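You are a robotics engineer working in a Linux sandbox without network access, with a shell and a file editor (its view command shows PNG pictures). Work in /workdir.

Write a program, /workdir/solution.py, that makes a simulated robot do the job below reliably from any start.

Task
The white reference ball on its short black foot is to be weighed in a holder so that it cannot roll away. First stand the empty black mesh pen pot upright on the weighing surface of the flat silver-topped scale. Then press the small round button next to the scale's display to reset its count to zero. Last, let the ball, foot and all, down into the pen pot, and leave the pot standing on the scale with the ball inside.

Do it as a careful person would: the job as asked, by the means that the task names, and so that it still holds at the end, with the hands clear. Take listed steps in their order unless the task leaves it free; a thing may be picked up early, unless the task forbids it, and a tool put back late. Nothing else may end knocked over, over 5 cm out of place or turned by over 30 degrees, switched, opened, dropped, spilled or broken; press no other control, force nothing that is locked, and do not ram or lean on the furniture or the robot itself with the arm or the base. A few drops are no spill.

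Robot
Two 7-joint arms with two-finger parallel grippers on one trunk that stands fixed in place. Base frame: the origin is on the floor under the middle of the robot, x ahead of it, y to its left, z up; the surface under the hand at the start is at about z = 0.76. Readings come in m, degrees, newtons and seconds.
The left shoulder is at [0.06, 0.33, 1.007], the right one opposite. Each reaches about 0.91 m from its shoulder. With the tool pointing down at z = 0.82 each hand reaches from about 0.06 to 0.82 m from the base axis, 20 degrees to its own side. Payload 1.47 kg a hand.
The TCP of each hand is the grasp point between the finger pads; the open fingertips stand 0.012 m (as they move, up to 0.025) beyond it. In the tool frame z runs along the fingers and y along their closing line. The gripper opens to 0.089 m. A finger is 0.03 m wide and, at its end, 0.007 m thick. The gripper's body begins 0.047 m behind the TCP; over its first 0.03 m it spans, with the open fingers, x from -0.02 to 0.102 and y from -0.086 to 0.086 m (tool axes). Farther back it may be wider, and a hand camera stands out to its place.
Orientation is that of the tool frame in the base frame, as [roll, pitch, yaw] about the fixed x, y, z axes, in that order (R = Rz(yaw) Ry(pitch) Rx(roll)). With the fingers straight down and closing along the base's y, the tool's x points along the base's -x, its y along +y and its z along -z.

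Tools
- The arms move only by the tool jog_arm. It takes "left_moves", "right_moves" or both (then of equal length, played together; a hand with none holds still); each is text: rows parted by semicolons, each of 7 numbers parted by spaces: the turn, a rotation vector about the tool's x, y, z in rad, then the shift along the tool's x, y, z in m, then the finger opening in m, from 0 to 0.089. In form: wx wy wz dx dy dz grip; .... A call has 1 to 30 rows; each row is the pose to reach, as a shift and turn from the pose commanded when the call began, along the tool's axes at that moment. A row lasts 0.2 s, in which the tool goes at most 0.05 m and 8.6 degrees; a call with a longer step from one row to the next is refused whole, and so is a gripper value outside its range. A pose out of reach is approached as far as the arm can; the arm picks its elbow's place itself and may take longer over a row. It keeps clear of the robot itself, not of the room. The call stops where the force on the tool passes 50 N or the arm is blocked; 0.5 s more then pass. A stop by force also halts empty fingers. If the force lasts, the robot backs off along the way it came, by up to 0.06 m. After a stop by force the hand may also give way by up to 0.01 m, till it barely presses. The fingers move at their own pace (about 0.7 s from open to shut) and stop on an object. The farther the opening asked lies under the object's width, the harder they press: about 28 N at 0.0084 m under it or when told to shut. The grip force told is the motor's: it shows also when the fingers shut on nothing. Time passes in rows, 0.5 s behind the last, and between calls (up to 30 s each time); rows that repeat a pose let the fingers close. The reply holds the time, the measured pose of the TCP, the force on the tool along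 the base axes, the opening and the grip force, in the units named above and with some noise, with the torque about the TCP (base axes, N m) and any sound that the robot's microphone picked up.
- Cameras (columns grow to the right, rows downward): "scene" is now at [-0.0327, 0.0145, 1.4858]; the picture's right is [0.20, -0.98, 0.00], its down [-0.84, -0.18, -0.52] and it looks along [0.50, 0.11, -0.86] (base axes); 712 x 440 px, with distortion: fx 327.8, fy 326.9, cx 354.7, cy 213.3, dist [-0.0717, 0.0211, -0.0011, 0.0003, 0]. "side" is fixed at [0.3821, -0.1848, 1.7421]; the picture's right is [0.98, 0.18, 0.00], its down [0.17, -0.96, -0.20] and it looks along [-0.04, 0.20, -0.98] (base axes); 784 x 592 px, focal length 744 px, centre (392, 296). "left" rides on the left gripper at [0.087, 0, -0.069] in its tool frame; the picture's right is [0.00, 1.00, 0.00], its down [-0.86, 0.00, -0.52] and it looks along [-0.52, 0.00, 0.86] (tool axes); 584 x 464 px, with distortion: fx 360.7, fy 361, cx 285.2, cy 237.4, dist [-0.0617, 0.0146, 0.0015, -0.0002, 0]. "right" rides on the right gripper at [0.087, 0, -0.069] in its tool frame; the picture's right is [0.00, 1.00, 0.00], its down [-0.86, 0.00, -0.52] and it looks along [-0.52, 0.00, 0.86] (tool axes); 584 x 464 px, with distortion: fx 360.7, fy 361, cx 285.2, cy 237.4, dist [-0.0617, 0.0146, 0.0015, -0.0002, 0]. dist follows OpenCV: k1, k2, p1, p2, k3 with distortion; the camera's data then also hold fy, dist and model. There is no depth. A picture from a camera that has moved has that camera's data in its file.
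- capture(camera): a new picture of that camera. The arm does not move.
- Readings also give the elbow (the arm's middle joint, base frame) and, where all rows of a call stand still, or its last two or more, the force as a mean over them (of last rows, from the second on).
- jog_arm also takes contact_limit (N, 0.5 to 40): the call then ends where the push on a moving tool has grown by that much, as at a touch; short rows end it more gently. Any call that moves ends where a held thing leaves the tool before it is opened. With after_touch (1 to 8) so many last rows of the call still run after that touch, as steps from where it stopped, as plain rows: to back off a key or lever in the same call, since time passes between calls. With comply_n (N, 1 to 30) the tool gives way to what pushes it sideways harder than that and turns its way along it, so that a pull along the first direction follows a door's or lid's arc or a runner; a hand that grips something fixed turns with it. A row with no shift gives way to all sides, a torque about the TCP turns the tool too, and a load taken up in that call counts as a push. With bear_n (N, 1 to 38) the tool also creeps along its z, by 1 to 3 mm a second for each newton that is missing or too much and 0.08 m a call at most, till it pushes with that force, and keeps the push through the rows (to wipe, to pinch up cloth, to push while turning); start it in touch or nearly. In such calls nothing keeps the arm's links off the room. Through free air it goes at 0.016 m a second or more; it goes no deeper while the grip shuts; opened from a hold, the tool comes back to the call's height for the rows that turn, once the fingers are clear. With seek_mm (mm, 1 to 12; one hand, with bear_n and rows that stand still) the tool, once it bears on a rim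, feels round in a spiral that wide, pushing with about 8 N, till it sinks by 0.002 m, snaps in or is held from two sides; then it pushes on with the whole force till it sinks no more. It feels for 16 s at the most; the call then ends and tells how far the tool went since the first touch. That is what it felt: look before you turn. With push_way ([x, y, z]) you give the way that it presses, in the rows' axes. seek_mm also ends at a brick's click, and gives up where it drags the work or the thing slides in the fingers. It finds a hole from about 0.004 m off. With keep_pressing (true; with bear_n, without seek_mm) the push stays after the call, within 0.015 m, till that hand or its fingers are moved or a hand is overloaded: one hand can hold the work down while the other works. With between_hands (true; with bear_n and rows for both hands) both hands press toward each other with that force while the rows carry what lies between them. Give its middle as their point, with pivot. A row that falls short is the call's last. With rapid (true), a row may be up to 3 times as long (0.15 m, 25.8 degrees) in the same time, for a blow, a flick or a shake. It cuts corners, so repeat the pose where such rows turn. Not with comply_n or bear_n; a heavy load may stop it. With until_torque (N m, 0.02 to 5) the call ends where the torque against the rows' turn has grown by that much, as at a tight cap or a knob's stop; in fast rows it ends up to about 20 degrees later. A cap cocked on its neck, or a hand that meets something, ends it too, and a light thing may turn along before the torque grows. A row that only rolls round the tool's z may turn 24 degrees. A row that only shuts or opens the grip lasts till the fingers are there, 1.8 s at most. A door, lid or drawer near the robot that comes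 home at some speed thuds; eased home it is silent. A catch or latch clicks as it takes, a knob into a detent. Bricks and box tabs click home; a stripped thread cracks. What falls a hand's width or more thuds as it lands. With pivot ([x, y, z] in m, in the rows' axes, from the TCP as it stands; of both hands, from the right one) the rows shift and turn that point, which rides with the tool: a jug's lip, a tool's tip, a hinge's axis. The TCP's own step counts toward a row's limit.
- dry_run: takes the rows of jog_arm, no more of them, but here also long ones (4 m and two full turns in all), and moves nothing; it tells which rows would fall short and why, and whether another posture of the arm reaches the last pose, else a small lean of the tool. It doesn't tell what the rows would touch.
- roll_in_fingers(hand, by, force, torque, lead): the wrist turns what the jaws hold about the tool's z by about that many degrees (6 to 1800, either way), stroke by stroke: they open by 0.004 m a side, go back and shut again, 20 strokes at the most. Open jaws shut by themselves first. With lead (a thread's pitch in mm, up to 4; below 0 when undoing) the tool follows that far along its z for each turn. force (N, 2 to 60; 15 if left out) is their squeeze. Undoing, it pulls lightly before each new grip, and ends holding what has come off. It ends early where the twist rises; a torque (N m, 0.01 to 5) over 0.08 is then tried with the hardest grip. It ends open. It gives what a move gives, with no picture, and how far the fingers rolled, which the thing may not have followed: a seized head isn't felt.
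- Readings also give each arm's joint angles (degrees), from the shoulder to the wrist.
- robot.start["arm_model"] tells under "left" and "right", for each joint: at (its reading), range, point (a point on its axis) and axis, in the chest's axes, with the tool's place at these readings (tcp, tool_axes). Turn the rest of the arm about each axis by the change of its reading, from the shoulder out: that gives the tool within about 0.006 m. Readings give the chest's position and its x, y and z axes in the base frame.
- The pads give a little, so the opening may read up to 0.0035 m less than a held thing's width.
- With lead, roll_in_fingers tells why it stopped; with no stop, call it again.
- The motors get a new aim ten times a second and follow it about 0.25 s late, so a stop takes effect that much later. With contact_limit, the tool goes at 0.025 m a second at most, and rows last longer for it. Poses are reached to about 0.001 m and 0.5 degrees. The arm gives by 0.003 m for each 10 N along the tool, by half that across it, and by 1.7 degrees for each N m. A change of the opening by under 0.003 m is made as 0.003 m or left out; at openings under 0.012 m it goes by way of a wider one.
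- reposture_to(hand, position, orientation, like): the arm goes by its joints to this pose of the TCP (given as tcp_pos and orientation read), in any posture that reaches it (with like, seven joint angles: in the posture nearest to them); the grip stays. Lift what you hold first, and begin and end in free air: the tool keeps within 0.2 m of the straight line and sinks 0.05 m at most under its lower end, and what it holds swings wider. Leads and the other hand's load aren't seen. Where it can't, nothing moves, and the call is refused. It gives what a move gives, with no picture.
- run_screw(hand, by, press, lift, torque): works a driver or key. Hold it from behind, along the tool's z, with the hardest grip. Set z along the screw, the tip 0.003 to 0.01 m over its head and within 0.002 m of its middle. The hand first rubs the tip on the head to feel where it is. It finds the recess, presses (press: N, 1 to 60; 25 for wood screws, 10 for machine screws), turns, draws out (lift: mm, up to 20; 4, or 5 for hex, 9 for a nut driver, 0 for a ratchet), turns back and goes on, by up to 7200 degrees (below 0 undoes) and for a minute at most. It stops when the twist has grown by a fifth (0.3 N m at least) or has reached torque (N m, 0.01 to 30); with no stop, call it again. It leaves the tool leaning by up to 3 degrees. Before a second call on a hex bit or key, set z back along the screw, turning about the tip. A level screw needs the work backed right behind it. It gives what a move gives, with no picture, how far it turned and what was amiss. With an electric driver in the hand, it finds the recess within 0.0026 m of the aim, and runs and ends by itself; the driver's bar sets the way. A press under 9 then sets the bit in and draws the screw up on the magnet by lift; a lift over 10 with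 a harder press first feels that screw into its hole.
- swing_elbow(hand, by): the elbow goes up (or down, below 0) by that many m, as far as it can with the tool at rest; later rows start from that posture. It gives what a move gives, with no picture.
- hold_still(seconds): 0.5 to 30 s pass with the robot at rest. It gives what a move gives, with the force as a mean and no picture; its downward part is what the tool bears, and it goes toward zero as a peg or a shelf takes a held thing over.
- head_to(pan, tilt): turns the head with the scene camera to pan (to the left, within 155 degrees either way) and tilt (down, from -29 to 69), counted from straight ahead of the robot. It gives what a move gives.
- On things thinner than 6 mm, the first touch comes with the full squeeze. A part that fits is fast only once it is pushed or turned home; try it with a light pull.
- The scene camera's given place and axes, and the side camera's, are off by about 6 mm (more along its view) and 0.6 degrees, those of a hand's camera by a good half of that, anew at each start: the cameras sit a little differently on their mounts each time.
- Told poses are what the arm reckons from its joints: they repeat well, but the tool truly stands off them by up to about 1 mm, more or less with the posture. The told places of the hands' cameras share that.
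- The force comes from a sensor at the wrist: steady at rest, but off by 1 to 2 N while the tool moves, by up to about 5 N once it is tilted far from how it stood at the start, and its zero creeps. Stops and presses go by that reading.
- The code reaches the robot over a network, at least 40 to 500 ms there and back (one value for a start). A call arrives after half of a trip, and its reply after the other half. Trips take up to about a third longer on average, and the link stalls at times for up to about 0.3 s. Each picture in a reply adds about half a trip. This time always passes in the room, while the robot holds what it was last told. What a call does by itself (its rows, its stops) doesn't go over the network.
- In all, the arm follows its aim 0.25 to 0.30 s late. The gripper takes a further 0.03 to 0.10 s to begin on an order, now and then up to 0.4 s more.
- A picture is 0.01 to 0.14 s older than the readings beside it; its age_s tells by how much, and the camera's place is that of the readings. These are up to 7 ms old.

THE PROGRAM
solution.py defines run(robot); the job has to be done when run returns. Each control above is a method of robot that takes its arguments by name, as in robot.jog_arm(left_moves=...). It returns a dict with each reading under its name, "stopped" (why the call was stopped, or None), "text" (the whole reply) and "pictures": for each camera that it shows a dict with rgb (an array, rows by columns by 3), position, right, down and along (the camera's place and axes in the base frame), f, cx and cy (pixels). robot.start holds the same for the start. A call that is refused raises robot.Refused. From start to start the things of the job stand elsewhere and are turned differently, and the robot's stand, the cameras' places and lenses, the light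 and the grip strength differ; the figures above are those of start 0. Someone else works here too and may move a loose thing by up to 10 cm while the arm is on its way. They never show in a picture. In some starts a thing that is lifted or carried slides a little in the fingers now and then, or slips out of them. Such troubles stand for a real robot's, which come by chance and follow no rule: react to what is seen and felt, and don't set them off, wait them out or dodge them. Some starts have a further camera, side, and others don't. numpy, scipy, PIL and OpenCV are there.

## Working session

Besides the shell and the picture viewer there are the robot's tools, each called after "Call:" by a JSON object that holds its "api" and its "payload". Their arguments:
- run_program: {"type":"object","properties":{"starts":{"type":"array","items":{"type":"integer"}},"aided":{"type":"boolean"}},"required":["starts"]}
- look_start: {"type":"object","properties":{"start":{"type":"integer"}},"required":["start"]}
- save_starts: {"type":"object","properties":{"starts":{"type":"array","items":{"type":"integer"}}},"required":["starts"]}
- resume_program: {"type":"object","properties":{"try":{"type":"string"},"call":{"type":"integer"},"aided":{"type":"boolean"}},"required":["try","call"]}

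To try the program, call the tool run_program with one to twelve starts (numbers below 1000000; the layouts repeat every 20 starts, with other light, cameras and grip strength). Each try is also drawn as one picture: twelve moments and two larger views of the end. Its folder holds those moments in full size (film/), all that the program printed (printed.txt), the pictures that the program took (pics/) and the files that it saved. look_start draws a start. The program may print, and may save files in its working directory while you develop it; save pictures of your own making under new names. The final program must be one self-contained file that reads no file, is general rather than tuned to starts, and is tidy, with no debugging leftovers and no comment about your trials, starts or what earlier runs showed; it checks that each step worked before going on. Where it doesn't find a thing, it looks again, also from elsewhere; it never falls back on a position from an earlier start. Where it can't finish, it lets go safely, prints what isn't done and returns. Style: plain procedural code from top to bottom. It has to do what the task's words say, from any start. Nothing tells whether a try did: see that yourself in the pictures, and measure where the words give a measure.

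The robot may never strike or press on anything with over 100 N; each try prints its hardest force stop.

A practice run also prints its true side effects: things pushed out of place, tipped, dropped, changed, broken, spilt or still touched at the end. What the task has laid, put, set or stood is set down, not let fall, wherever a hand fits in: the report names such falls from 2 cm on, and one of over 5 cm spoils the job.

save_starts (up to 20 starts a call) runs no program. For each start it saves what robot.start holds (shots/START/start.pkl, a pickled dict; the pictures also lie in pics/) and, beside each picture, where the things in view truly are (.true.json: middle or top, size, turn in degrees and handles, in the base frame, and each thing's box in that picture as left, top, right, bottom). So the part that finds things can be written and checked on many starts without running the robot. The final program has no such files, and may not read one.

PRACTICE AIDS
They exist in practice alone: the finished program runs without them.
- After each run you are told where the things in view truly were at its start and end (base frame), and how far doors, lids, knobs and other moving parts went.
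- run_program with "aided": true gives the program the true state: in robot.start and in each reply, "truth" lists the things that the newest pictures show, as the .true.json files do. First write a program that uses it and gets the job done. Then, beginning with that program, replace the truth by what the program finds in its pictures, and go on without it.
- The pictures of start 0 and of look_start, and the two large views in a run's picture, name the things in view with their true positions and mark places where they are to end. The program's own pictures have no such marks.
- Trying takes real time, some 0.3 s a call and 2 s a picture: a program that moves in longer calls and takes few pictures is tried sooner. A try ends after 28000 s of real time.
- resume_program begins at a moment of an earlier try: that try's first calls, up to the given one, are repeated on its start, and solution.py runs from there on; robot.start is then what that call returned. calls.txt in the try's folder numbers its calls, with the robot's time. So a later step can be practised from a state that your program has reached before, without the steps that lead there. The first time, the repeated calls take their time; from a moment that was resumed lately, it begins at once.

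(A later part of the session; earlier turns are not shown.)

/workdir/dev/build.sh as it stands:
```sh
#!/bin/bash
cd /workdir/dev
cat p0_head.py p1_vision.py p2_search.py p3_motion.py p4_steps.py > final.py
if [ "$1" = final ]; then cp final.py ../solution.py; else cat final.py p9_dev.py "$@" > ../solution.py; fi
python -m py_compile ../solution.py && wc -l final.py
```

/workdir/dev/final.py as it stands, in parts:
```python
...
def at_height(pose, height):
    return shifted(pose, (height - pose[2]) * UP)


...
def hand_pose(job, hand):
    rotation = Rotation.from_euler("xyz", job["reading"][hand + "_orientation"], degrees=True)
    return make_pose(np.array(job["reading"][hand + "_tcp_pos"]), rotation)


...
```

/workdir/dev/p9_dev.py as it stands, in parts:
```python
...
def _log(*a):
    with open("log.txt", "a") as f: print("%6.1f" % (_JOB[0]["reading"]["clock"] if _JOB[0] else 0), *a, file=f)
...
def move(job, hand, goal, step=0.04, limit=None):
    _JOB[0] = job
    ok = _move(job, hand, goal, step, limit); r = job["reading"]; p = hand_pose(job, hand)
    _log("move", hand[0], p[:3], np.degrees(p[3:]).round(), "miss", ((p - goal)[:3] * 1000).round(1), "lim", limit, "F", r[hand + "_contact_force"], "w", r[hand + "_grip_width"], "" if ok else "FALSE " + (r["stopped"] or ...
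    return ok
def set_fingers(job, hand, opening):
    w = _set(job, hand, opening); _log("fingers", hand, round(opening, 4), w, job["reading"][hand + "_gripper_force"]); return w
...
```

```bash
cd /workdir/runs && for s in 8 21; do echo == $s; awk '/>>> lower_ball/{f=1} f' 009_start$s/log.txt | cut -c1-190; done
```

```text
== 8
  68.9 >>> lower_ball
  79.2 move l [0.346  0.1489 0.9605] [ 0.  0. -0.] miss [-0.   0.3  0.5] lim None F [-0.2, 0.1, -0.5] w 0.0888 
  79.2 look 17 inspect left
  81.4 move l [0.3458 0.0593 0.96  ] [ 0. -0.  0.] miss [-0.2  0.7  0. ] lim None F [0.3, 0.5, -0.9] w 0.0888 
  81.4 look 18 inspect left
  81.4   search ball 2 0.05 False fit 0.43 [0.384  0.1027 0.8045 0.     0.     1.    ] err [1.  0.7 0.5] tilt 0/0 0.7s
  81.4 <<< inspect True
  81.4 <<< plan_grasp [ 0.384   0.1027  0.82    0.     -0.      0.    ]
  84.3 move l [0.3837 0.1016 0.9504] [ 0. -0.  0.] miss [-0.3 -1.1  0.4] lim None F [0.0, 0.0, -0.5] w 0.0499 
  85.5 move l [0.3835 0.1028 0.8844] [ 0. -0.  0.] miss [-0.5  0.1 -0.6] lim None F [-0.4, 0.4, 0.0] w 0.0499 
  85.5 look 19 grip left
  85.5   confirm ball fit 0.46 moved [-0.4 -0.3] err [0.6 0.4 0.5] tilt 0/0
  86.6 move l [0.3844 0.1023 0.8553] [ 0. -0.  0.] miss [ 0.8 -0.1  0.3] lim None F [-0.1, 0.4, -0.4] w 0.0499 
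  86.6 look 20 grip left
  86.6   confirm ball fit 0.47 moved [-1.4  0.4] err [-0.8  0.8  0.5] tilt 0/0
  87.8 move l [0.3823 0.1029 0.852 ] [-0. -0. -0.] miss [0.1 0.1 0. ] lim None F [-0.4, 0.0, -0.5] w 0.0499 
  89.7 move l [0.3815 0.1032 0.8198] [-0. -0. -0.] miss [-0.7  0.4 -0.2] lim 4 F [-0.1, 0.2, -0.3] w 0.0499 
  90.9 fingers left 0.025 0.0293 18.2
  90.9 <<< grip [-0.0009 -0.0005  0.0156 -0.0017  0.     -1.    ]
  90.9 look 21 depth_in_hand left
  90.9 <<< depth_in_hand 0.0005000000000000074
  92.2 move l [0.3821 0.1029 0.8499] [ 0. -0.  0.] miss [ 0.8 -0.4 -0.2] lim None F [-0.5, -0.2, -1.3] w 0.0293 
  93.6 move l [0.4882 0.0994 0.8502] [-0. -0. -0.] miss [ 0.6 -0.1  0.1] lim None F [-0.5, 0.4, -1.2] w 0.0293 
  93.6    TRUTH reference sphere [0.489, 0.099, 0.819] tilt 0
  93.6 look 22 depth_in_hand left
  93.6 <<< depth_in_hand 0.0020000000000000087
  95.2 move l [0.4879 0.0991 0.9538] [-0.  0. -0.] miss [-0.3 -0.3 -0.3] lim None F [-0.4, 0.1, -1.7] w 0.0293 
  96.7 move l [ 0.4876 -0.0494  0.954 ] [-0. -0.  0.] miss [ 0.4  0.  -0.1] lim None F [0.3, 0.3, -1.1] w 0.0293 
  96.7    TRUTH reference sphere [0.489, -0.049, 0.923] tilt 0
  96.7 look 23 lower_ball left
  96.7   confirm pot fit 0.25 moved [4.1 3.4] err [0.3 1.  0. ] tilt 0/0
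  97.8 move l [ 0.4908 -0.0457  0.9539] [-0.  0.  0.] miss [-0.5  0.3 -0.2] lim None F [-0.3, 0.3, -1.9] w 0.0293 
  99.0 move l [ 0.4918 -0.0465  0.8696] [-1. -0. -0.] miss [ 0.5 -0.5  0.1] lim None F [-0.5, 0.4, -1.4] w 0.0293 
 101.2 move l [ 0.4916 -0.047   0.8532] [-0.  0.  0.] miss [ 0.3 -1.   9.7] lim 2 F [-0.3, 0.0, 0.0] w 0.0293 FALSE stopped in row 8 (left hand): the force on the tool changed by as much as 
 102.0 move l [ 0.4911 -0.0458  0.856 ] [-0. -0. -0.] miss [-0.5  1.2 -0.2] lim None F [-0.4, 0.3, -1.7] w 0.0293 
 103.0 fingers left 0.033 0.0331 0.0
 104.7 move l [ 0.4914 -0.0465  0.9536] [ 0. -0.  0.] miss [-0.2 -0.2 -0.5] lim None F [0.3, 0.6, -0.4] w 0.0331 
 107.9 move l [0.3605 0.2203 1.0994] [-0.  0.  0.] miss [ 0.5  0.3 -0.6] lim None F [-0.5, 0.3, -0.4] w 0.0888 
 107.9    TRUTH reference sphere [0.497, -0.051, 0.811] tilt 0
 107.9 look 24 survey left
 107.9 look 25 survey right
 107.9   search scale 1 (0.24, 0.55) False fit 0.55 [ 0.472  -0.0472  0.778   1.      0.0012  0.    ] err [2.  2.8 0. ] tilt 90/0 1.5s
 107.9   search scale 1 (0.24, 0.55) False fit 0.62 [ 0.468  -0.0537  0.778   0.9999 -0.013   0.    ] err [-2.  -3.7 -0. ] tilt 90/0 1.6s
 107.9   search scale 2 0.008 False fit 0.38 [ 0.4712 -0.0511  0.778   0.9999 -0.0127  0.    ] err [ 1.2 -1.1 -0. ] tilt 90/0 0.2s
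 107.9   search pot 1 (0.24, 0.55) False fit 0.23 [ 0.4927 -0.0437  0.778   0.      0.      1.    ] err [1.7 2.3 0. ] tilt 0/0 1.9s
 107.9   search pot 1 (0.24, 0.55) False fit 0.45 [ 0.4873 -0.0487  0.778   0.      0.      1.    ] err [-3.7 -2.7  0. ] tilt 0/0 1.9s
 117.9 move l [ 0.5272 -0.0481  0.9855] [-0.  0.  0.] miss [-0.1  0.6 -0.5] lim None F [0.2, 0.0, -0.8] w 0.0888 
 117.9 look 26 ball_in_pot left
 120.5 move l [0.3595 0.2197 1.1006] [ 0. -0.  0.] miss [-0.5 -0.3  0.6] lim None F [-0.1, 0.2, 0.1] w 0.0888 
 120.5 <<< ball_in_pot True
== 21
  63.3 >>> lower_ball
  74.3 move l [0.4191 0.1849 0.9604] [ 0.  0. -0.] miss [-0.2  0.7  0.4] lim None F [-0.1, 0.1, 0.0] w 0.0887 
  74.3 look 17 inspect left
  75.6 move l [0.4201 0.0938 0.9598] [0. 0. 0.] miss [ 0.8 -0.4 -0.2] lim None F [-0.1, 0.4, 0.0] w 0.0887 
  75.6 look 18 inspect left
  75.6   search ball 2 0.05 False fit 0.35 [0.4612 0.1393 0.8045 0.     0.     1.    ] err [-0.8 -0.7  0.5] tilt 0/0 0.8s
  75.6   search ball 2 0.045 True fit 0.23 [ 0.4965  0.1482  0.7507  0.9585  0.2347 -0.1621] err [ 20.1   4.7 -35.9] tilt 99/0 2.7s
  75.6 <<< inspect True
  75.6 <<< plan_grasp [ 0.4612  0.1393  0.82    0.     -0.      0.    ]
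  80.4 move l [0.4617 0.14   0.95  ] [-0.  0.  0.] miss [0.5 0.7 0. ] lim None F [-0.4, 0.3, 0.0] w 0.05 
  81.4 move l [0.4611 0.1389 0.8847] [0. 0. 0.] miss [-0.1 -0.4 -0.3] lim None F [-0.1, 0.1, 0.1] w 0.05 
  81.4    TRUTH reference sphere [0.508, 0.155, 0.789] tilt 0
  81.4 look 19 grip left
  81.4   confirm ball fit 0.00 moved [0. 0.] err [-46.8 -15.7   0.5] tilt 0/0
  81.4 <<< grip None
  82.7 move l [0.4609 0.139  0.95  ] [ 0. -0.  0.] miss [-0.2  0.1  0. ] lim None F [-0.2, 0.2, -0.2] w 0.0887 
  84.3 move l [0.3593 0.2201 1.0999] [-0. -0. -0.] miss [-0.7  0.1 -0.1] lim None F [-0.4, 0.2, -0.1] w 0.0887 
  84.3    TRUTH reference sphere [0.549, 0.169, 0.789] tilt 0
  84.3 look 20 survey left
  84.3 look 21 survey right
  84.3   search scale 1 (0.24, 0.55) False fit 0.47 [ 0.4655 -0.0485  0.778   1.      0.0014  0.    ] err [-4.5  1.5  0. ] tilt 90/0 2.1s
  84.3   search scale 1 (0.24, 0.55) False fit 0.61 [ 0.4698 -0.0528  0.778   1.     -0.0051  0.    ] err [-0.2 -2.8  0. ] tilt 90/0 2.1s
  84.3   search scale 2 0.008 False fit 0.48 [ 0.4684 -0.0526  0.778   0.9999 -0.0103  0.    ] err [-1.6 -2.6  0. ] tilt 90/0 0.4s
  84.3   search pot 1 (0.24, 0.55) False fit 0.19 [ 0.4779 -0.0464  0.778   0.      0.      1.    ] err [-4.1  2.6  0. ] tilt 0/0 2.0s
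  84.3   search pot 1 (0.24, 0.55) False fit 0.43 [ 0.4802 -0.0504  0.778   0.      0.      1.    ] err [-1.8 -1.4  0. ] tilt 0/0 2.0s
  84.3   search ball 1 (0.24, 0.55) False fit 0.37 [0.5457 0.1682 0.8045 0.     0.     1.    ] err [-3.3 -0.8  0.5] tilt 0/0 0.5s
  84.3   search ball 1 (0.24, 0.55) False fit 0.17 [ 0.3738 -0.058   0.8225  0.      0.      1.    ] err [-175.2 -227.    18.5] tilt 0/0 0.6s
  84.3 >>> lower_ball
  96.0 move l [0.5062 0.2137 0.9603] [-0.  0.  0.] miss [0.5 0.5 0.3] lim None F [-0.1, 0.4, 0.3] w 0.0887 
  96.0 look 22 inspect left
  97.3 move l [0.5058 0.1226 0.9591] [ 0. -0.  0.] miss [ 0.1 -0.6 -0.9] lim None F [-0.2, 0.2, -0.2] w 0.0887 
  97.3 look 23 inspect left
  97.3   search ball 2 0.05 False fit 0.36 [0.5475 0.1685 0.8045 0.     0.     1.    ] err [-1.5 -0.5  0.5] tilt 0/0 0.9s
  97.3   search ball 2 0.045 True fit 0.24 [ 0.5815  0.155   0.7498  0.9021 -0.368  -0.2255] err [ 18.9  -8.5 -35.8] tilt 103/0 2.9s
  97.3 <<< inspect True
  97.3 <<< plan_grasp [ 0.5475  0.1685  0.82    0.     -0.      0.    ]
 102.3 move l [0.5474 0.1686 0.9503] [-0. -0.  0.] miss [-0.1  0.1  0.3] lim None F [-0.4, 0.1, -0.1] w 0.05 
 103.4 move l [0.5478 0.1691 0.8852] [ 0. -0.  0.] miss [0.3 0.6 0.2] lim None F [-0.2, 0.3, 0.2] w 0.05 
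 103.4 look 24 grip left
 103.4   confirm ball fit 0.39 moved [0.4 0.8] err [-1.1  0.2  0.5] tilt 0/0
 104.5 move l [0.5473 0.1694 0.855 ] [-0. -0. -0.] miss [-0.6  0.2  0. ] lim None F [0.0, 0.1, 0.0] w 0.05 
 104.5 look 25 grip left
 104.5   confirm ball fit 0.41 moved [-0.  0.] err [-1.1  0.3  0.5] tilt 0/0
 105.5 move l [0.5485 0.1693 0.8516] [-0. -0. -0.] miss [ 0.6  0.  -0.4] lim None F [-0.2, -0.2, -0.1] w 0.05 
 107.4 move l [0.5468 0.1693 0.8204] [0. 0. 0.] miss [-1.1  0.   0.4] lim 4 F [0.1, 0.4, 0.2] w 0.05 
 108.8 fingers left 0.025 0.0296 18.1
 108.8 <<< grip [-0.0009 -0.      0.016   0.007  -0.     -1.    ]
 108.8 look 26 depth_in_hand left
 108.8 <<< depth_in_hand 6.938893903907228e-18
 110.0 move l [0.5468 0.1692 0.8498] [-0.  0.  0.] miss [-0.3 -0.1 -0.7] lim None F [-0.3, 0.1, -1.4] w 0.0296 
 111.4 move l [0.4874 0.0972 0.8507] [-0.  0.  0.] miss [0.3 0.  0.2] lim None F [-0.1, 0.3, -1.2] w 0.0296 
 111.4    TRUTH reference sphere [0.49, 0.097, 0.82] tilt 0
 111.4 look 27 depth_in_hand left
 111.4 <<< depth_in_hand -0.000999999999999994
 113.0 move l [0.4867 0.0969 0.954 ] [0. 0. 0.] miss [-0.7 -0.3 -0.5] lim None F [-0.1, 0.0, -1.3] w 0.0296 
 114.3 move l [ 0.4814 -0.0501  0.9548] [0. 0. 0.] miss [1.2 0.3 0.3] lim None F [0.0, 0.4, -1.2] w 0.0293 
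 114.3    TRUTH reference sphere [0.484, -0.05, 0.924] tilt 1
 114.3 look 28 lower_ball left
 114.3   confirm pot fit 0.20 moved [1.8 1.3] err [-0.  -0.1  0. ] tilt 0/0
 115.8 move l [ 0.4808 -0.0503  0.8702] [-0.  1.  0.] miss [-1.2 -1.2  0.7] lim None F [-0.3, -0.5, -0.9] w 0.0293 
 117.8 move l [ 0.4812 -0.0488  0.8541] [-0.  1.  0.] miss [-0.8  0.3 10.6] lim 2 F [-0.6, 0.5, -0.1] w 0.0293 FALSE stopped in row 7 (left hand): the force on the tool changed by as much as
 118.6 move l [ 0.4817 -0.0486  0.8574] [-0.  0.  0.] miss [0.5 0.2 0.3] lim None F [0.0, 0.0, -0.9] w 0.0293 
 119.8 fingers left 0.033 0.0336 0.0
 121.4 move l [ 0.4818 -0.0494  0.9548] [-0.  0.  0.] miss [ 0.2 -0.2  0.3] lim None F [-0.1, 0.3, -0.3] w 0.0333 
 124.5 move l [0.36   0.2189 1.0999] [0. 0. 0.] miss [ 0.  -1.1 -0.1] lim None F [-0.4, 0.1, 0.0] w 0.0887 
 124.5    TRUTH reference sphere [0.485, -0.054, 0.811] tilt 0
 124.5 look 29 survey left
 124.5 look 30 survey right
 124.5   search scale 1 (0.24, 0.55) False fit 0.45 [ 0.4657 -0.0487  0.778   1.     -0.0039  0.    ] err [-4.3  1.3 -0. ] tilt 90/0 1.3s
 124.5   search scale 1 (0.24, 0.55) False fit 0.61 [ 0.469  -0.053   0.778   1.     -0.0038  0.    ] err [-1. -3. -0.] tilt 90/0 1.4s
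 124.5   search scale 2 0.008 False fit 0.48 [ 0.4686 -0.0523  0.778   0.9999 -0.017   0.    ] err [-1.4 -2.3  0. ] tilt 90/0 0.3s
 124.5   search pot 1 (0.24, 0.55) False fit 0.12 [ 0.4778 -0.0464  0.778   0.      0.      1.    ] err [-4.2  2.6  0. ] tilt 0/0 1.5s
 124.5   search pot 1 (0.24, 0.55) False fit 0.37 [ 0.48   -0.0505  0.778   0.      0.      1.    ] err [-2.  -1.5  0. ] tilt 0/0 1.5s
 133.8 move l [ 0.5201 -0.0492  0.989 ] [-0. -0. -0.] miss [0.1 1.3 3. ] lim None F [-0.6, -0.1, 0.1] w 0.0887 
 134.8 move l [ 0.52   -0.0505  0.9849] [-0. -0. -0.] miss [ 0.  -0.  -1.1] lim None F [-0.1, 0.0, 0.2] w 0.0887 
 134.8 look 31 ball_in_pot left
 138.1 move l [0.3608 0.2185 1.1004] [ 0. -0. -0.] miss [ 0.8 -1.5  0.4] lim None F [0.0, 0.1, 0.2] w 0.0887 
 138.8 move l [0.3607 0.2206 1.1004] [ 0. -0.  0.] miss [0.7 0.6 0.4] lim None F [-0.3, 0.1, 0.1] w 0.0887 
 138.8 <<< ball_in_pot True
```

```bash
cd /workdir/dev && cat > x_drop.py <<'E'

_pc = plan_carry; _D = [0]
def plan_carry(job, hand, name, held, spot):
    if name == "ball" and _D[0] == 0:
        _D[0] = 1
        g = np.random.default_rng(int(abs(job["robot"].start["right_tcp_pos"][0] * 1e4 + job["robot"].start["left_tcp_pos"][1] * 1e4)))
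        p = hand_pose(job, hand); f = g.uniform(0, 1)
        p = at_height(p, 0.84); move(job, hand, p)
        p[:2] = p[:2] * (1 - f) + f * spot[:2]
        a = g.uniform(0, 2 * np.pi); p[3:5] = 0.6 * np.cos(a), 0.6 * np.sin(a)
        move(job, hand, p); set_fingers(job, hand, 0.05); move(job, hand, at_height(p, 0.9)); set_fingers(job, hand, 0.025)
        _log("DROPPED")
        return None
    r = _pc(job, hand, name, held, spot); _log("plan_carry", r and [np.r_[x[:3], np.degrees(x[3:])].round(3) for x in r]); return r
E
./build.sh x_drop.py
```

```text
827 final.py
```

Call:
{"api": "run_program", "payload": {"starts": [25,26,27,28], "aided": true}}

```text
start 25: the program ran to its end; ended at 794 s after 273 calls; force stops 0; side effects: check sphere broken; picture: runs/010_start25/film.png
truly, at the start (base frame, m): pen pot middle [0.461, -0.227, 0.809], turned -150.0 degrees; bench scale pan top [0.488, 0.05, 0.778], turned -90.0 degrees; bench scale tare button middle [0.384, -0.005, 0.779], slid to -0.0 (shut 0.0, open 0.002); reference sphere middle [0.336, 0.274, 0.789], turned 15.0 degrees; bench scale middle [0.47, 0.05, 0.769], turned -90.0 degrees
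truly, at the end (base frame, m): pen pot middle [0.49, 0.05, 0.827], turned -150.0 degrees; bench scale pan top [0.488, 0.05, 0.778], turned -90.0 degrees; bench scale tare button middle [0.384, -0.005, 0.779], slid to -0.0 (shut 0.0, open 0.002); reference sphere middle [8.199, -3.514, -59.974], turned 112.0 degrees; bench scale middle [0.47, 0.05, 0.769], turned -90.0 degrees; broken bronze impeller middle [0.645, -0.18, 0.774], turned -90.0 degrees; nylon gear middle [0.65, -0.28, 0.773], turned -90.0 degrees
truly, parts that move: bench scale tare button slides from 0 (shut) to 2 (open) mm: -0 at the start, -0 to 1.5 on the way, -0 at the end; scan button slides from 0 (shut) to 3 (open) mm: -0 at the start, -0 to -0 on the way, -0 at the end
Not done: letting the ball into the pot (a step keeps failing).

start 26: the program ran to its end; ended at 174 s after 107 calls; force stops 0; side effects: none; picture: runs/010_start26/film.png
truly, at the start (base frame, m): pen pot middle [0.353, -0.245, 0.809], turned -139.0 degrees; bench scale pan top [0.488, -0.05, 0.778], turned -90.0 degrees; bench scale tare button middle [0.384, -0.105, 0.779], slid to -0.0 (shut 0.0, open 0.002); reference sphere middle [0.454, 0.208, 0.789], turned -112.0 degrees; broken bronze impeller middle [0.645, -0.28, 0.774], turned -90.0 degrees; bench scale middle [0.47, -0.05, 0.769], turned -90.0 degrees; cast bracket middle [0.65, -0.175, 0.785], turned -70.0 degrees; nylon gear middle [0.65, -0.38, 0.773], turned -90.0 degrees
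truly, at the end (base frame, m): pen pot middle [0.492, -0.048, 0.827], turned -139.0 degrees; bench scale pan top [0.488, -0.05, 0.778], turned -90.0 degrees; bench scale tare button middle [0.384, -0.105, 0.779], slid to -0.0 (shut 0.0, open 0.002); reference sphere middle [0.492, -0.052, 0.811], turned -116.0 degrees; bench scale middle [0.47, -0.05, 0.769], turned -90.0 degrees; cast bracket middle [0.65, -0.175, 0.785], turned -70.0 degrees; broken bronze impeller middle [0.645, -0.28, 0.774], turned -90.0 degrees
truly, parts that move: bench scale tare button slides from 0 (shut) to 2 (open) mm: -0 at the start, -0 to 1.6 on the way, -0 at the end; scan button slides from 0 (shut) to 3 (open) mm: -0 at the start, -0 to -0 on the way, -0 at the end
Done: the pot stands on the zeroed scale with the ball inside.

start 27: the program ran to its end; ended at 695 s after 288 calls; force stops 0; side effects: none; picture: runs/010_start27/film.png
truly, at the start (base frame, m): pen pot middle [0.488, -0.149, 0.809], turned -144.0 degrees; bench scale pan top [0.588, 0.05, 0.778], turned -90.0 degrees; bench scale tare button middle [0.484, -0.005, 0.779], slid to -0.0 (shut 0.0, open 0.002); reference sphere middle [0.477, 0.276, 0.789], turned -114.0 degrees; bench scale middle [0.57, 0.05, 0.769], turned -90.0 degrees
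truly, at the end (base frame, m): pen pot middle [0.59, 0.049, 0.827], turned -135.0 degrees; bench scale pan top [0.588, 0.05, 0.778], turned -90.0 degrees; bench scale tare button middle [0.484, -0.005, 0.779], slid to -0.0 (shut 0.0, open 0.002); reference sphere middle [0.559, 0.229, 0.775], turned -124.0 degrees
truly, parts that move: bench scale tare button slides from 0 (shut) to 2 (open) mm: -0 at the start, -0 to 1.5 on the way, -0 at the end; scan button slides from 0 (shut) to 3 (open) mm: -0 at the start, -0 to -0 on the way, -0 at the end
Not done: letting the ball into the pot (a step keeps failing).

start 28: the program ran to its end; ended at 157 s after 107 calls; force stops 0; side effects: none; picture: runs/010_start28/film.png
truly, at the start (base frame, m): pen pot middle [0.342, -0.381, 0.809], turned -133.0 degrees; bench scale pan top [0.488, -0.05, 0.778], turned -90.0 degrees; bench scale tare button middle [0.384, -0.105, 0.779], slid to -0.0 (shut 0.0, open 0.002); reference sphere middle [0.383, 0.102, 0.789], turned -61.0 degrees; bench scale middle [0.47, -0.05, 0.769], turned -90.0 degrees
truly, at the end (base frame, m): pen pot middle [0.487, -0.05, 0.827], turned -135.0 degrees; bench scale pan top [0.488, -0.05, 0.778], turned -90.0 degrees; bench scale tare button middle [0.384, -0.105, 0.779], slid to -0.0 (shut 0.0, open 0.002); reference sphere middle [0.489, -0.05, 0.811], turned -53.0 degrees; bench scale middle [0.47, -0.05, 0.769], turned -90.0 degrees; cast bracket middle [0.65, -0.175, 0.785], turned -70.0 degrees; broken bronze impeller middle [0.645, -0.28, 0.774], turned -90.0 degrees
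truly, parts that move: bench scale tare button slides from 0 (shut) to 2 (open) mm: -0 at the start, -0 to 1.6 on the way, -0 at the end; scan button slides from 0 (shut) to 3 (open) mm: -0 at the start, -0 to -0 on the way, -0 at the end
Done: the pot stands on the zeroed scale with the ball inside.
```

```bash
cd /workdir/runs && for s in 25 27; do echo == $s; awk '/DROPPED/{f=1} f' 010_start$s/log.txt | grep -v "search scale\|search pot\|look " | head -60 | cut -c1-210; done; for s in 26 28; do grep -A12 DROPPED 010_start$s/log.txt | grep TRUTH;  grep plan_carry 010_start$s/log.txt; done
```

```text
== 25
 115.2 DROPPED
 115.2 >>> set_down
 116.6 fingers left 0.05 0.0504 0.0
 118.1 move l [0.3769 0.289  0.9499] [-34.   3.  -0.] miss [0.5 0.3 0.2] lim None F [-0.9, -0.6, 0.0] w 0.0504 
 119.8 move l [0.3599 0.2197 1.1003] [0. 0. 0.] miss [-0.1 -0.3  0.3] lim None F [-0.1, 0.6, -0.2] w 0.0888 
 119.8    TRUTH reference sphere [8.199, -3.514, -59.974] tilt 30
 119.8   search ball 1 (0.24, 0.55) False fit 0.17 [0.3706 0.08   0.8225 0.     0.     1.    ] err [-7828.4  3594.  60781.5] tilt 0/30 0.5s
 119.8   search ball 1 (0.24, 0.55) False fit 0.18 [0.5015 0.1062 0.8225 0.     0.     1.    ] err [-7697.5  3620.2 60781.5] tilt 0/30 0.3s
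 119.8   search ball 1 (0.24, 0.55) True fit 0.31 [ 0.5961 -0.0183  0.7752 -0.7377  0.5219 -0.4282] err [-7591.8  3487.8 60755.6] tilt 115/30 5.2s
 119.8   search ball 1 (0.24, 0.55) True fit 0.31 [0.5384 0.1208 0.8118 0.6901 0.2441 0.6813] err [-7670.9  3631.2 60775.5] tilt 47/30 5.4s
 119.8 >>> lower_ball
 139.3 move l [0.4985 0.166  0.9591] [0. 0. 0.] miss [ 0.1  0.2 -0.9] lim None F [0.0, -0.2, -0.1] w 0.0888 
 141.0 move l [0.4987 0.0754 0.9602] [ 0. -0. -0.] miss [ 0.3 -0.4  0.2] lim None F [-0.1, 0.4, 0.0] w 0.0888 
 141.0   search ball 2 0.05 False fit 0.05 [0.4978 0.0751 0.8225 0.     0.     1.    ] err [-7701.2  3589.1 60781.5] tilt 0/30 0.7s
 141.0   search ball 2 0.045 True fit 0.19 [ 0.5375  0.1192  0.78   -0.816   0.0022 -0.578 ] err [-7649.2  3633.1 60762.7] tilt 125/30 2.1s
 141.0 <<< inspect False
 141.0 <<< grip None
 146.4 move l [0.3592 0.2202 1.0989] [-0. -0.  0.] miss [-0.8  0.2 -1.1] lim None F [-0.2, 0.3, 0.1] w 0.0888 
 155.3 move l [0.4697 0.1603 1.0597] [-0. -0.  0.] miss [-0.3  0.3 -0.3] lim None F [-0.3, -0.2, 0.0] w 0.0888 
 156.8 move r [ 0.4708 -0.161   1.0604] [-0. -0. -0.] miss [ 0.8 -1.   0.4] lim None F [-0.3, -0.3, 0.2] w 0.0884 
 156.8   search ball 1 (0.24, 0.55) False fit 0.14 [0.6368 0.3928 0.8045 0.     0.     1.    ] err [-7562.2  3906.8 60763.5] tilt 0/30 0.5s
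 156.8   search ball 1 (0.24, 0.55) False fit 0.19 [ 0.6773 -0.0784  0.8045  0.      0.      1.    ] err [-7521.7  3435.6 60763.5] tilt 0/30 0.7s
 156.8   search ball 1 (0.24, 0.55) True fit 0.33 [ 0.6413 -0.0693  0.7749 -0.6256  0.773  -0.1055] err [-7548.3  3433.1 60750.5] tilt 96/30 4.1s
 156.8   search ball 1 (0.24, 0.55) True fit 0.30 [ 0.6412 -0.071   0.7749  0.1404  0.9639 -0.2261] err [-7559.9  3428.5 60752.3] tilt 103/30 3.7s
 156.8 >>> lower_ball
 168.8 move r [ 0.6404 -0.1131  0.9594] [-0.  0.  0.] miss [-0.9  1.2 -0.6] lim None F [-0.7, -0.2, 0.0] w 0.0884 
 170.6 move r [ 0.6414 -0.0243  0.9602] [-0.  0.  0.] miss [ 0.1 -0.   0.2] lim None F [-0.4, -0.1, -0.1] w 0.0884 
 170.6   search ball 2 0.05 False fit 0.09 [ 0.6826 -0.0794  0.8045  0.      0.      1.    ] err [-7516.4  3434.6 60763.5] tilt 0/30 0.5s
 170.6   search ball 2 0.045 True fit 0.19 [ 0.6381 -0.0614  0.7828 -0.6201  0.7844  0.017 ] err [-7551.6  3440.9 60756.6] tilt 89/30 2.1s
 170.6 <<< inspect False
 170.6 <<< grip None
 176.4 move r [ 0.3588 -0.219   1.0981] [ 0. -0.  0.] miss [-1.2  1.  -1.9] lim None F [-0.5, -0.4, -0.2] w 0.0884 
 177.5 move r [ 0.3599 -0.22    1.1   ] [ 0. -0.  0.] miss [-0.1  0.   0. ] lim None F [-0.4, -0.1, -0.1] w 0.0884 
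 179.1 move l [0.3602 0.22   1.1002] [ 0. -0. -0.] miss [0.2 0.  0.2] lim None F [-0.1, 0.1, -0.3] w 0.0888 
 189.2 move r [ 0.3185 -0.3791  1.0401] [ 0. -0.  0.] miss [-1.5  0.9  0.1] lim None F [-0.2, -0.3, 0.0] w 0.0884 
 191.0 move r [ 0.3206 -0.3805  1.039 ] [ 0.  0. -0.] miss [ 0.6 -0.5 -1. ] lim None F [-0.4, 0.0, 0.2] w 0.0884 
 192.7 move l [0.3197 0.3797 1.0397] [-0.  0. -0.] miss [-0.3 -0.3 -0.3] lim None F [-0.1, 0.0, -0.1] w 0.0888 
 192.7   search ball 1 (0.24, 0.55) False fit 0.11 [0.6352 0.015  0.8045 0.     0.     1.    ] err [-7563.8  3529.  60763.5] tilt 0/30 0.5s
 192.7   search ball 1 (0.24, 0.55) False fit 0.16 [ 0.6385 -0.0809  0.8045  0.      0.      1.    ] err [-7560.5  3433.1 60763.5] tilt 0/30 0.5s
 192.7   search ball 1 (0.24, 0.55) True fit 0.39 [ 0.6195  0.3505  0.7749 -0.8011 -0.3859  0.4575] err [-7567.5  3870.3 60742.1] tilt 63/30 4.9s
 192.7   search ball 1 (0.24, 0.55) True fit 0.23 [ 0.6304 -0.0821  0.7749 -0.5368  0.8435 -0.0193] err [-7560.6  3419.2 60749.2] tilt 91/30 4.5s
 192.7 >>> lower_ball
 206.4 move l [0.6597 0.3975 0.9607] [-0.  0.  0.] miss [0.2 2.  0.7] lim None F [0.2, 0.4, 0.3] w 0.0888 
 207.3 move l [0.6601 0.395  0.9603] [-0. -0. -0.] miss [ 0.6 -0.5  0.3] lim None F [-0.2, 0.3, -0.3] w 0.0888 
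 209.0 move l [0.6594 0.3063 0.9593] [0. 0. 0.] miss [-0.1  0.8 -0.7] lim None F [0.1, 0.5, 0.0] w 0.0888 
 209.0   search ball 2 0.05 False fit 0.04 [0.6624 0.3265 0.8045 0.     0.     1.    ] err [-7536.6  3840.5 60763.5] tilt 0/30 0.9s
 209.0   search ball 2 0.045 True fit 0.13 [ 0.6467  0.3891  0.7788  0.8445  0.4641 -0.2671] err [-7564.9  3896.2 60756.8] tilt 105/30 2.5s
 209.0 <<< inspect False
 209.0 <<< grip None
 215.2 move l [0.3593 0.221  1.1002] [ 0. -0. -0.] miss [-0.7  1.   0.2] lim None F [-0.4, 0.3, -0.6] w 0.0888 
 217.7 move r [ 0.3603 -0.2218  1.1007] [ 0. -0. -0.] miss [ 0.3 -1.8  0.7] lim None F [-0.4, 0.1, -0.2] w 0.0884 
 219.4 move r [ 0.3602 -0.2196  1.1006] [ 0. -0. -0.] miss [0.2 0.4 0.6] lim None F [-0.4, -0.2, -0.3] w 0.0884 
 228.8 move l [0.29   0.1594 1.0209] [-0.  0. -0.] miss [ 0.  -0.6  0.9] lim None F [-0.2, 0.1, 0.4] w 0.0888 
 230.3 move r [ 0.2898 -0.1595  1.0198] [-0. -0. -0.] miss [-0.2  0.5 -0.2] lim None F [-0.4, -0.1, -0.3] w 0.0884 
 230.3   search ball 1 (0.24, 0.55) False fit 0.15 [0.3584 0.1219 0.8225 0.     0.     1.    ] err [-7840.6  3635.9 60781.5] tilt 0/30 0.6s
 230.3   search ball 1 (0.24, 0.55) False fit 0.21 [ 0.5553 -0.0239  0.8225  0.      0.      1.    ] err [-7643.7  3490.1 60781.5] tilt 0/30 0.6s
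 230.3   search ball 1 (0.24, 0.55) True fit 0.26 [ 0.6015 -0.0175  0.7752  0.4225 -0.8426 -0.334 ] err [-7603.9  3509.1 60754.2] tilt 110/30 6.8s
 230.3   search ball 1 (0.24, 0.55) True fit 0.29 [ 0.5957  0.1424  0.7938 -0.2222 -0.9081  0.3549] err [-7599.9  3670.  60762.4] tilt 69/30 7.7s
 248.2 move r [ 0.3608 -0.2207  1.0995] [ 0.  0. -0.] miss [ 0.8 -0.7 -0.5] lim None F [-0.5, 0.0, -0.4] w 0.0884 
 249.8 move l [0.3601 0.2201 1.1005] [-0.  0. -0.] miss [0.1 0.1 0.5] lim None F [-0.3, -0.1, 0.0] w 0.0888 
== 27
 176.2 DROPPED
 176.2 >>> set_down
 178.0 fingers left 0.05 0.0495 0.1
 179.5 move l [0.4931 0.2862 0.9496] [-32. -13.  -0.] miss [ 0.2 -1.   0.6] lim None F [0.7, -0.4, 0.6] w 0.0495 
 181.5 move l [0.3602 0.2198 1.0997] [ 0.  0. -0.] miss [ 0.2 -0.2 -0.3] lim None F [-0.2, 0.7, 0.2] w 0.0885 
 181.5    TRUTH reference sphere [0.559, 0.229, 0.775] tilt 92
 181.5   search ball 1 (0.24, 0.55) False fit 0.12 [0.5415 0.2397 0.8045 0.     0.     1.    ] err [-17.5  10.7  14.5] tilt 0/92 0.5s
 181.5   search ball 1 (0.24, 0.55) False fit 0.30 [0.6136 0.1112 0.8225 0.     0.     1.    ] err [  54.6 -117.8   32.5] tilt 0/92 0.5s
 181.5 >>> lower_ball
 193.8 move l [0.5742 0.1569 0.9598] [-0. -0.  0.] miss [ 0.6  0.7 -0.2] lim None F [0.1, 0.8, 0.1] w 0.0885 
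 195.6 move l [0.5742 0.0673 0.9607] [ 0. -0.  0.] miss [0.6 1.1 0.7] lim None F [0.1, 0.7, 0.4] w 0.0885 
 195.6   search ball 2 0.05 False fit 0.08 [0.609  0.0767 0.8225 0.     0.     1.    ] err [  50.  -152.3   32.5] tilt 0/92 0.9s
 195.6   search ball 2 0.045 True fit 0.18 [ 0.622   0.1133  0.794  -0.7792  0.0051 -0.6267] err [  74.7 -115.8   28.4] tilt 129/92 3.6s
 195.6 <<< inspect False
 195.6 <<< grip None
 202.7 move l [0.3602 0.2201 1.0997] [-0. -0. -0.] miss [ 0.2  0.1 -0.3] lim None F [-0.1, 0.8, 0.2] w 0.0885 
 213.2 move l [0.4698 0.1604 1.0594] [0. 0. 0.] miss [-0.2  0.4 -0.6] lim None F [-0.2, 0.5, 0.3] w 0.0885 
 215.5 move r [ 0.4695 -0.1604  1.0612] [-0. -0.  0.] miss [-0.5 -0.4  1.2] lim None F [0.0, 0.5, 0.0] w 0.0887 
 215.5   search ball 1 (0.24, 0.55) False fit 0.15 [0.5593 0.2151 0.8045 0.     0.     1.    ] err [  0.3 -13.9  14.5] tilt 0/92 0.6s
 215.5   search ball 1 (0.24, 0.55) False fit 0.16 [0.6282 0.1145 0.8225 0.     0.     1.    ] err [  69.2 -114.5   32.5] tilt 0/92 0.6s
 215.5   search ball 1 (0.24, 0.55) True fit 0.53 [ 0.5725  0.2194  0.7749  0.8182 -0.5646 -0.1086] err [ 1.3 -1.2  1.6] tilt 96/92 5.7s
 215.5   search ball 1 (0.24, 0.55) True fit 0.24 [ 0.6518  0.1361  0.7929  0.1967  0.9804 -0.0069] err [  89.9 -107.6   18. ] tilt 90/92 6.0s
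 215.5 >>> lower_ball
 230.9 move l [0.573  0.2639 0.9602] [ 0.  0. -0.] miss [ 0.5 -0.5  0.2] lim None F [-0.2, 0.4, 0.5] w 0.0885 
 232.6 move l [0.5725 0.1755 0.9594] [0. 0. 0.] miss [-0.   1.1 -0.6] lim None F [-0.1, 1.0, 0.2] w 0.0885 
 232.6   search ball 2 0.05 False fit 0.09 [0.549  0.2378 0.8045 0.     0.     1.    ] err [-10.    8.8  14.5] tilt 0/92 0.7s
 232.6   search ball 2 0.045 True fit 0.52 [ 0.5723  0.2198  0.7726  0.7996 -0.5866 -0.1284] err [ 1.3 -0.4 -0.5] tilt 97/92 3.0s
 232.6 <<< inspect True
 232.6 <<< plan_grasp None
 232.6 <<< grip None
 238.9 move l [0.3584 0.2207 1.0984] [-0. -0.  0.] miss [-1.6  0.7 -1.6] lim None F [-0.4, 0.7, -0.2] w 0.0885 
 240.0 move l [0.3603 0.22   1.1001] [ 0.  0. -0.] miss [0.3 0.  0.1] lim None F [0.2, 0.6, -0.4] w 0.0885 
 242.3 move r [ 0.36   -0.2191  1.0994] [ 0. -0.  0.] miss [ 0.   0.9 -0.6] lim None F [0.0, 0.6, -0.4] w 0.0887 
 253.3 move r [ 0.3196 -0.3802  1.0395] [ 0. -0.  0.] miss [-0.4 -0.2 -0.5] lim None F [-0.3, 0.3, 0.0] w 0.0887 
 255.2 move l [0.3199 0.3805 1.0395] [-0.  0. -0.] miss [-0.1  0.5 -0.5] lim None F [0.1, 0.8, 0.2] w 0.0885 
 255.2   search ball 1 (0.24, 0.55) False fit 0.27 [0.5495 0.2372 0.8045 0.     0.     1.    ] err [-9.5  8.2 14.5] tilt 0/92 0.5s
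 255.2   search ball 1 (0.24, 0.55) False fit 0.11 [ 0.3935 -0.3362  0.8045  0.      0.      1.    ] err [-165.5 -565.2   14.5] tilt 0/92 0.5s
 255.2   search ball 1 (0.24, 0.55) True fit 0.43 [ 0.7235  0.3479  0.7749 -0.8338  0.4629  0.3009] err [177.  111.9  -4.6] tilt 72/92 5.2s
 255.2   search ball 1 (0.24, 0.55) True fit 0.20 [ 0.6441 -0.0656  0.7929 -0.0003 -0.9952  0.0979] err [  85.1 -279.7   16.5] tilt 84/92 4.9s
 255.2 >>> lower_ball
 269.9 move l [0.7489 0.3931 0.9651] [ 0. -0.  0.] miss [-14.6   0.2   5.1] lim None F [-0.2, 0.7, 0.2] w 0.0885 FALSE 
 271.6 move l [0.7526 0.3634 0.9612] [ 0. -0.  0.] miss [-10.9  60.5   1.2] lim None F [-0.3, 1.0, 0.2] w 0.0885 FALSE 
 271.6   search ball 2 0.05 False fit 0.10 [0.7282 0.3261 0.8045 0.     0.     1.    ] err [169.2  97.1  14.5] tilt 0/92 0.5s
 271.6   search ball 2 0.045 True fit 0.16 [ 0.7401  0.3225  0.7928  0.1051 -0.9895  0.0992] err [179.5 108.4  16.3] tilt 84/92 1.7s
 271.6 <<< inspect False
 271.6 <<< grip None
 277.6 move l [0.3602 0.2197 1.0991] [ 0. -0.  0.] miss [ 0.2 -0.3 -0.9] lim None F [-0.3, 1.5, -0.1] w 0.0885 
 280.1 move r [ 0.3596 -0.2223  1.1001] [ 0.  0. -0.] miss [-0.4 -2.3  0.1] lim None F [-0.3, 0.3, -0.1] w 0.0887 
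 281.8 move r [ 0.3596 -0.219   1.1002] [ 0.  0. -0.] miss [-0.4  1.   0.2] lim None F [0.0, 0.1, -0.1] w 0.0887 
 291.0 move l [0.2886 0.1594 1.0201] [-0.  0. -0.] miss [-1.4 -0.6  0.1] lim None F [-0.5, 1.1, -0.4] w 0.0885 
 292.6 move r [ 0.29   -0.1603  1.0193] [-0.  0.  0.] miss [ 0.  -0.3 -0.7] lim None F [-0.3, 0.5, -0.4] w 0.0887 
 292.6   search ball 1 (0.24, 0.55) False fit 0.19 [ 0.657  -0.0047  0.8225  0.      0.      1.    ] err [  98.  -233.7   32.5] tilt 0/92 0.4s
 292.6   search ball 1 (0.24, 0.55) False fit 0.15 [ 0.3524 -0.2313  0.8045  0.      0.      1.    ] err [-206.6 -460.3   14.5] tilt 0/92 0.4s
 292.6   search ball 1 (0.24, 0.55) True fit 0.40 [ 0.5746  0.2202  0.7749  0.8316 -0.5553  0.0088] err [ 3.1 -0.5 -0.2] tilt 89/92 5.1s
 292.6   search ball 1 (0.24, 0.55) True fit 0.26 [ 0.4633  0.0511  0.7929 -0.4183  0.9019 -0.1078] err [ -89.5 -191.5   19.6] tilt 96/92 5.8s
 292.6 >>> lower_ball
 307.1 move l [0.5346 0.2654 0.9608] [-0.  0.  0.] miss [0.  0.2 0.8] lim None F [-0.5, 0.8, -0.2] w 0.0885 
 308.8 move l [0.5348 0.1765 0.959 ] [0. 0. 0.] miss [ 0.2  1.3 -1. ] lim None F [0.2, 1.2, -0.2] w 0.0885 
 308.8   search ball 2 0.05 False fit 0.09 [0.5457 0.2418 0.8045 0.     0.     1.    ] err [-13.3  12.8  14.5] tilt 0/92 0.7s
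 308.8   search ball 2 0.045 True fit 0.49 [ 0.5721  0.2196  0.7719  0.8031 -0.5866 -0.1043] err [ 1.  -0.6 -1.6] tilt 96/92 2.9s
 112.7    TRUTH reference sphere [0.439, 0.186, 0.789] tilt 0
  30.4 plan_carry [array([ 0.352, -0.246,  0.858,  0.199, -0.201, -0.3  ]), array([ 0.488, -0.203,  0.858,  0.199, -0.201, -0.3  ]), array([ 0.488, -0.203,  0.858,  0.199, -0.201, -0.3  ])]
 136.9 plan_carry [array([ 0.44 ,  0.186,  0.85 , -0.4  , -0.101,  0.2  ]), array([ 0.491,  0.097,  0.85 , -0.4  , -0.101,  0.2  ]), array([ 0.491,  0.097,  0.85 , -0.4  , -0.101,  0.2  ])]
 102.4    TRUTH reference sphere [0.434, 0.104, 0.789] tilt 0
  28.4 plan_carry [array([ 0.342, -0.381,  0.858,  0.3  ,  0.099, -0.2  ]), array([ 0.486, -0.201,  0.858,  0.3  ,  0.099, -0.2  ]), array([ 0.486, -0.201,  0.858,  0.3  ,  0.099, -0.2  ])]
 124.4 plan_carry [array([ 0.433,  0.104,  0.85 ,  0.1  , -0.   , -0.1  ]), array([ 0.489,  0.098,  0.85 ,  0.1  , -0.   , -0.1  ]), array([ 0.489,  0.098,  0.85 ,  0.1  , -0.   , -0.1  ])]
```

```bash
cd /workdir/runs && for s in 25 27 26; do grep -B12 DROPPED 010_start$s/log.txt | cut -c1-200; echo; done; ls 010_start25 | head -50; grep -n -i "thud\|sound" 010_start25/calls.txt | head
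```

```text
 103.0   confirm ball fit 0.46 moved [-0.9  0.3] err [-1.3 -0.4  0.5] tilt 0/0
 104.4 move l [0.335  0.2727 0.8514] [ 0. -0.  0.] miss [ 0.3 -0.9 -0.6] lim None F [-0.5, 0.3, 0.2] w 0.05 
 106.4 move l [0.3344 0.2738 0.8208] [ 0. -0.  0.] miss [-0.3  0.2  0.8] lim 4 F [0.0, 0.1, 0.2] w 0.05 
 107.9 fingers left 0.025 0.0292 18.5
 107.9 <<< grip [-0.0007 -0.0002  0.016   0.0052  0.     -1.    ]
 107.9 look 21 depth_in_hand left
 107.9 <<< depth_in_hand -0.0004999999999999935
 109.3 move l [0.3347 0.274  0.8398] [0. 0. 0.] miss [ 0.6  0.2 -0.2] lim None F [0.3, 0.3, -1.2] w 0.0292 
 111.0 move l [0.373  0.2544 0.8396] [-34.   3.  -0.] miss [-0.4 -0.4 -0.4] lim None F [-1.0, -0.2, -1.0] w 0.0292 
 112.5 fingers left 0.05 0.0504 0.1
 113.7 move l [0.3733 0.2549 0.9003] [-34.   3.   0.] miss [-0.1  0.1  0.3] lim None F [-0.9, -0.3, 0.3] w 0.0504 
 115.2 fingers left 0.025 0.0252 0.1
 115.2 DROPPED

 161.6   confirm ball fit 0.44 moved [-0.2  0.2] err [-0.5 -0.3  0.5] tilt 0/0
 163.1 move l [0.4765 0.2754 0.8519] [0. 0. 0.] miss [-0.  -0.3 -0.1] lim None F [-0.1, 0.3, 0.1] w 0.05 
 165.1 move l [0.476  0.2758 0.8193] [ 0.  0. -0.] miss [-0.5  0.1 -0.7] lim 4 F [0.1, 0.6, 0.4] w 0.05 
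 167.1 fingers left 0.025 0.0295 18.2
 167.1 <<< grip [-0.0004 -0.      0.0151  0.      0.     -1.    ]
 167.1 look 37 depth_in_hand left
 167.1 <<< depth_in_hand 0.0010000000000000078
 168.5 move l [0.4758 0.276  0.8401] [0. 0. 0.] miss [-0.3  0.3  0.1] lim None F [0.0, 0.5, -1.0] w 0.0295 
 172.2 move l [0.507  0.2539 0.8401] [-32. -13.  -0.] miss [ 0.4 -0.8  0.1] lim None F [0.6, 0.0, -0.2] w 0.0295 
 173.5 fingers left 0.05 0.0495 0.1
 174.9 move l [0.5058 0.2555 0.8997] [-32. -13.  -0.] miss [-0.8  0.8 -0.3] lim None F [0.1, 0.0, 0.5] w 0.0495 
 176.2 fingers left 0.025 0.0245 0.0
 176.2 DROPPED

  91.8   confirm ball fit 0.49 moved [-0.7  0.1] err [ 0.3 -0.   0.5] tilt 0/0
  93.3 move l [0.4545 0.2077 0.8523] [ 0. -0. -0.] miss [ 0.2 -0.3  0.3] lim None F [0.0, -0.4, 0.0] w 0.05 
  95.4 move l [0.4536 0.2084 0.8198] [ 0. -0.  0.] miss [-0.7  0.4 -0.2] lim 4 F [0.0, -0.1, 0.0] w 0.05 
  96.9 fingers left 0.025 0.0296 17.7
  96.9 <<< grip [-0.0005 -0.0005  0.0157 -0.      0.0035 -1.    ]
  96.9 look 21 depth_in_hand left
  96.9 <<< depth_in_hand 0.0005000000000000074
  98.4 move l [0.4543 0.2086 0.84  ] [ 0. -0.  0.] miss [0.5 0.2 0. ] lim None F [0.0, -0.4, -1.1] w 0.0296 
 101.0 move l [0.4649 0.1773 0.8399] [13. 32. -0.] miss [ 0.4  0.9 -0.1] lim None F [0.1, 0.1, -0.6] w 0.0296 
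 102.3 fingers left 0.05 0.0496 0.0
 103.5 move l [0.464  0.1767 0.8998] [13. 32. -0.] miss [-0.5  0.3 -0.2] lim None F [-0.1, 0.1, -0.2] w 0.0496 
 104.9 fingers left 0.025 0.0245 0.1
 104.9 DROPPED

01_survey_left.pk
02_survey_right.pk
03_inspect_right.pk
04_inspect_right.pk
05_grip_right.pk
06_grip_right.pk
07_depth_in_hand_right.pk
08_depth_in_hand_right.pk
09_stand_pot_left.pk
100_survey_left.pk
101_survey_right.pk
102_inspect_right.pk
103_inspect_right.pk
104_survey_left.pk
105_survey_right.pk
106_survey_left.pk
107_survey_right.pk
108_inspect_left.pk
109_inspect_left.pk
10_stand_pot_left.pk
110_survey_left.pk
111_survey_right.pk
112_survey_left.pk
113_survey_right.pk
114_survey_left.pk
115_survey_right.pk
116_inspect_right.pk
117_inspect_right.pk
118_survey_left.pk
119_survey_right.pk
11_survey_left.pk
120_inspect_right.pk
121_inspect_right.pk
12_survey_right.pk
13_zero_scale_right.pk
14_sees_zero_left.pk
15_survey_left.pk
16_survey_right.pk
17_inspect_left.pk
18_inspect_left.pk
19_grip_left.pk
20_grip_left.pk
21_depth_in_hand_left.pk
22_survey_left.pk
23_survey_right.pk
24_inspect_left.pk
25_inspect_left.pk
26_survey_left.pk
27_survey_right.pk
28_survey_left.pk
```

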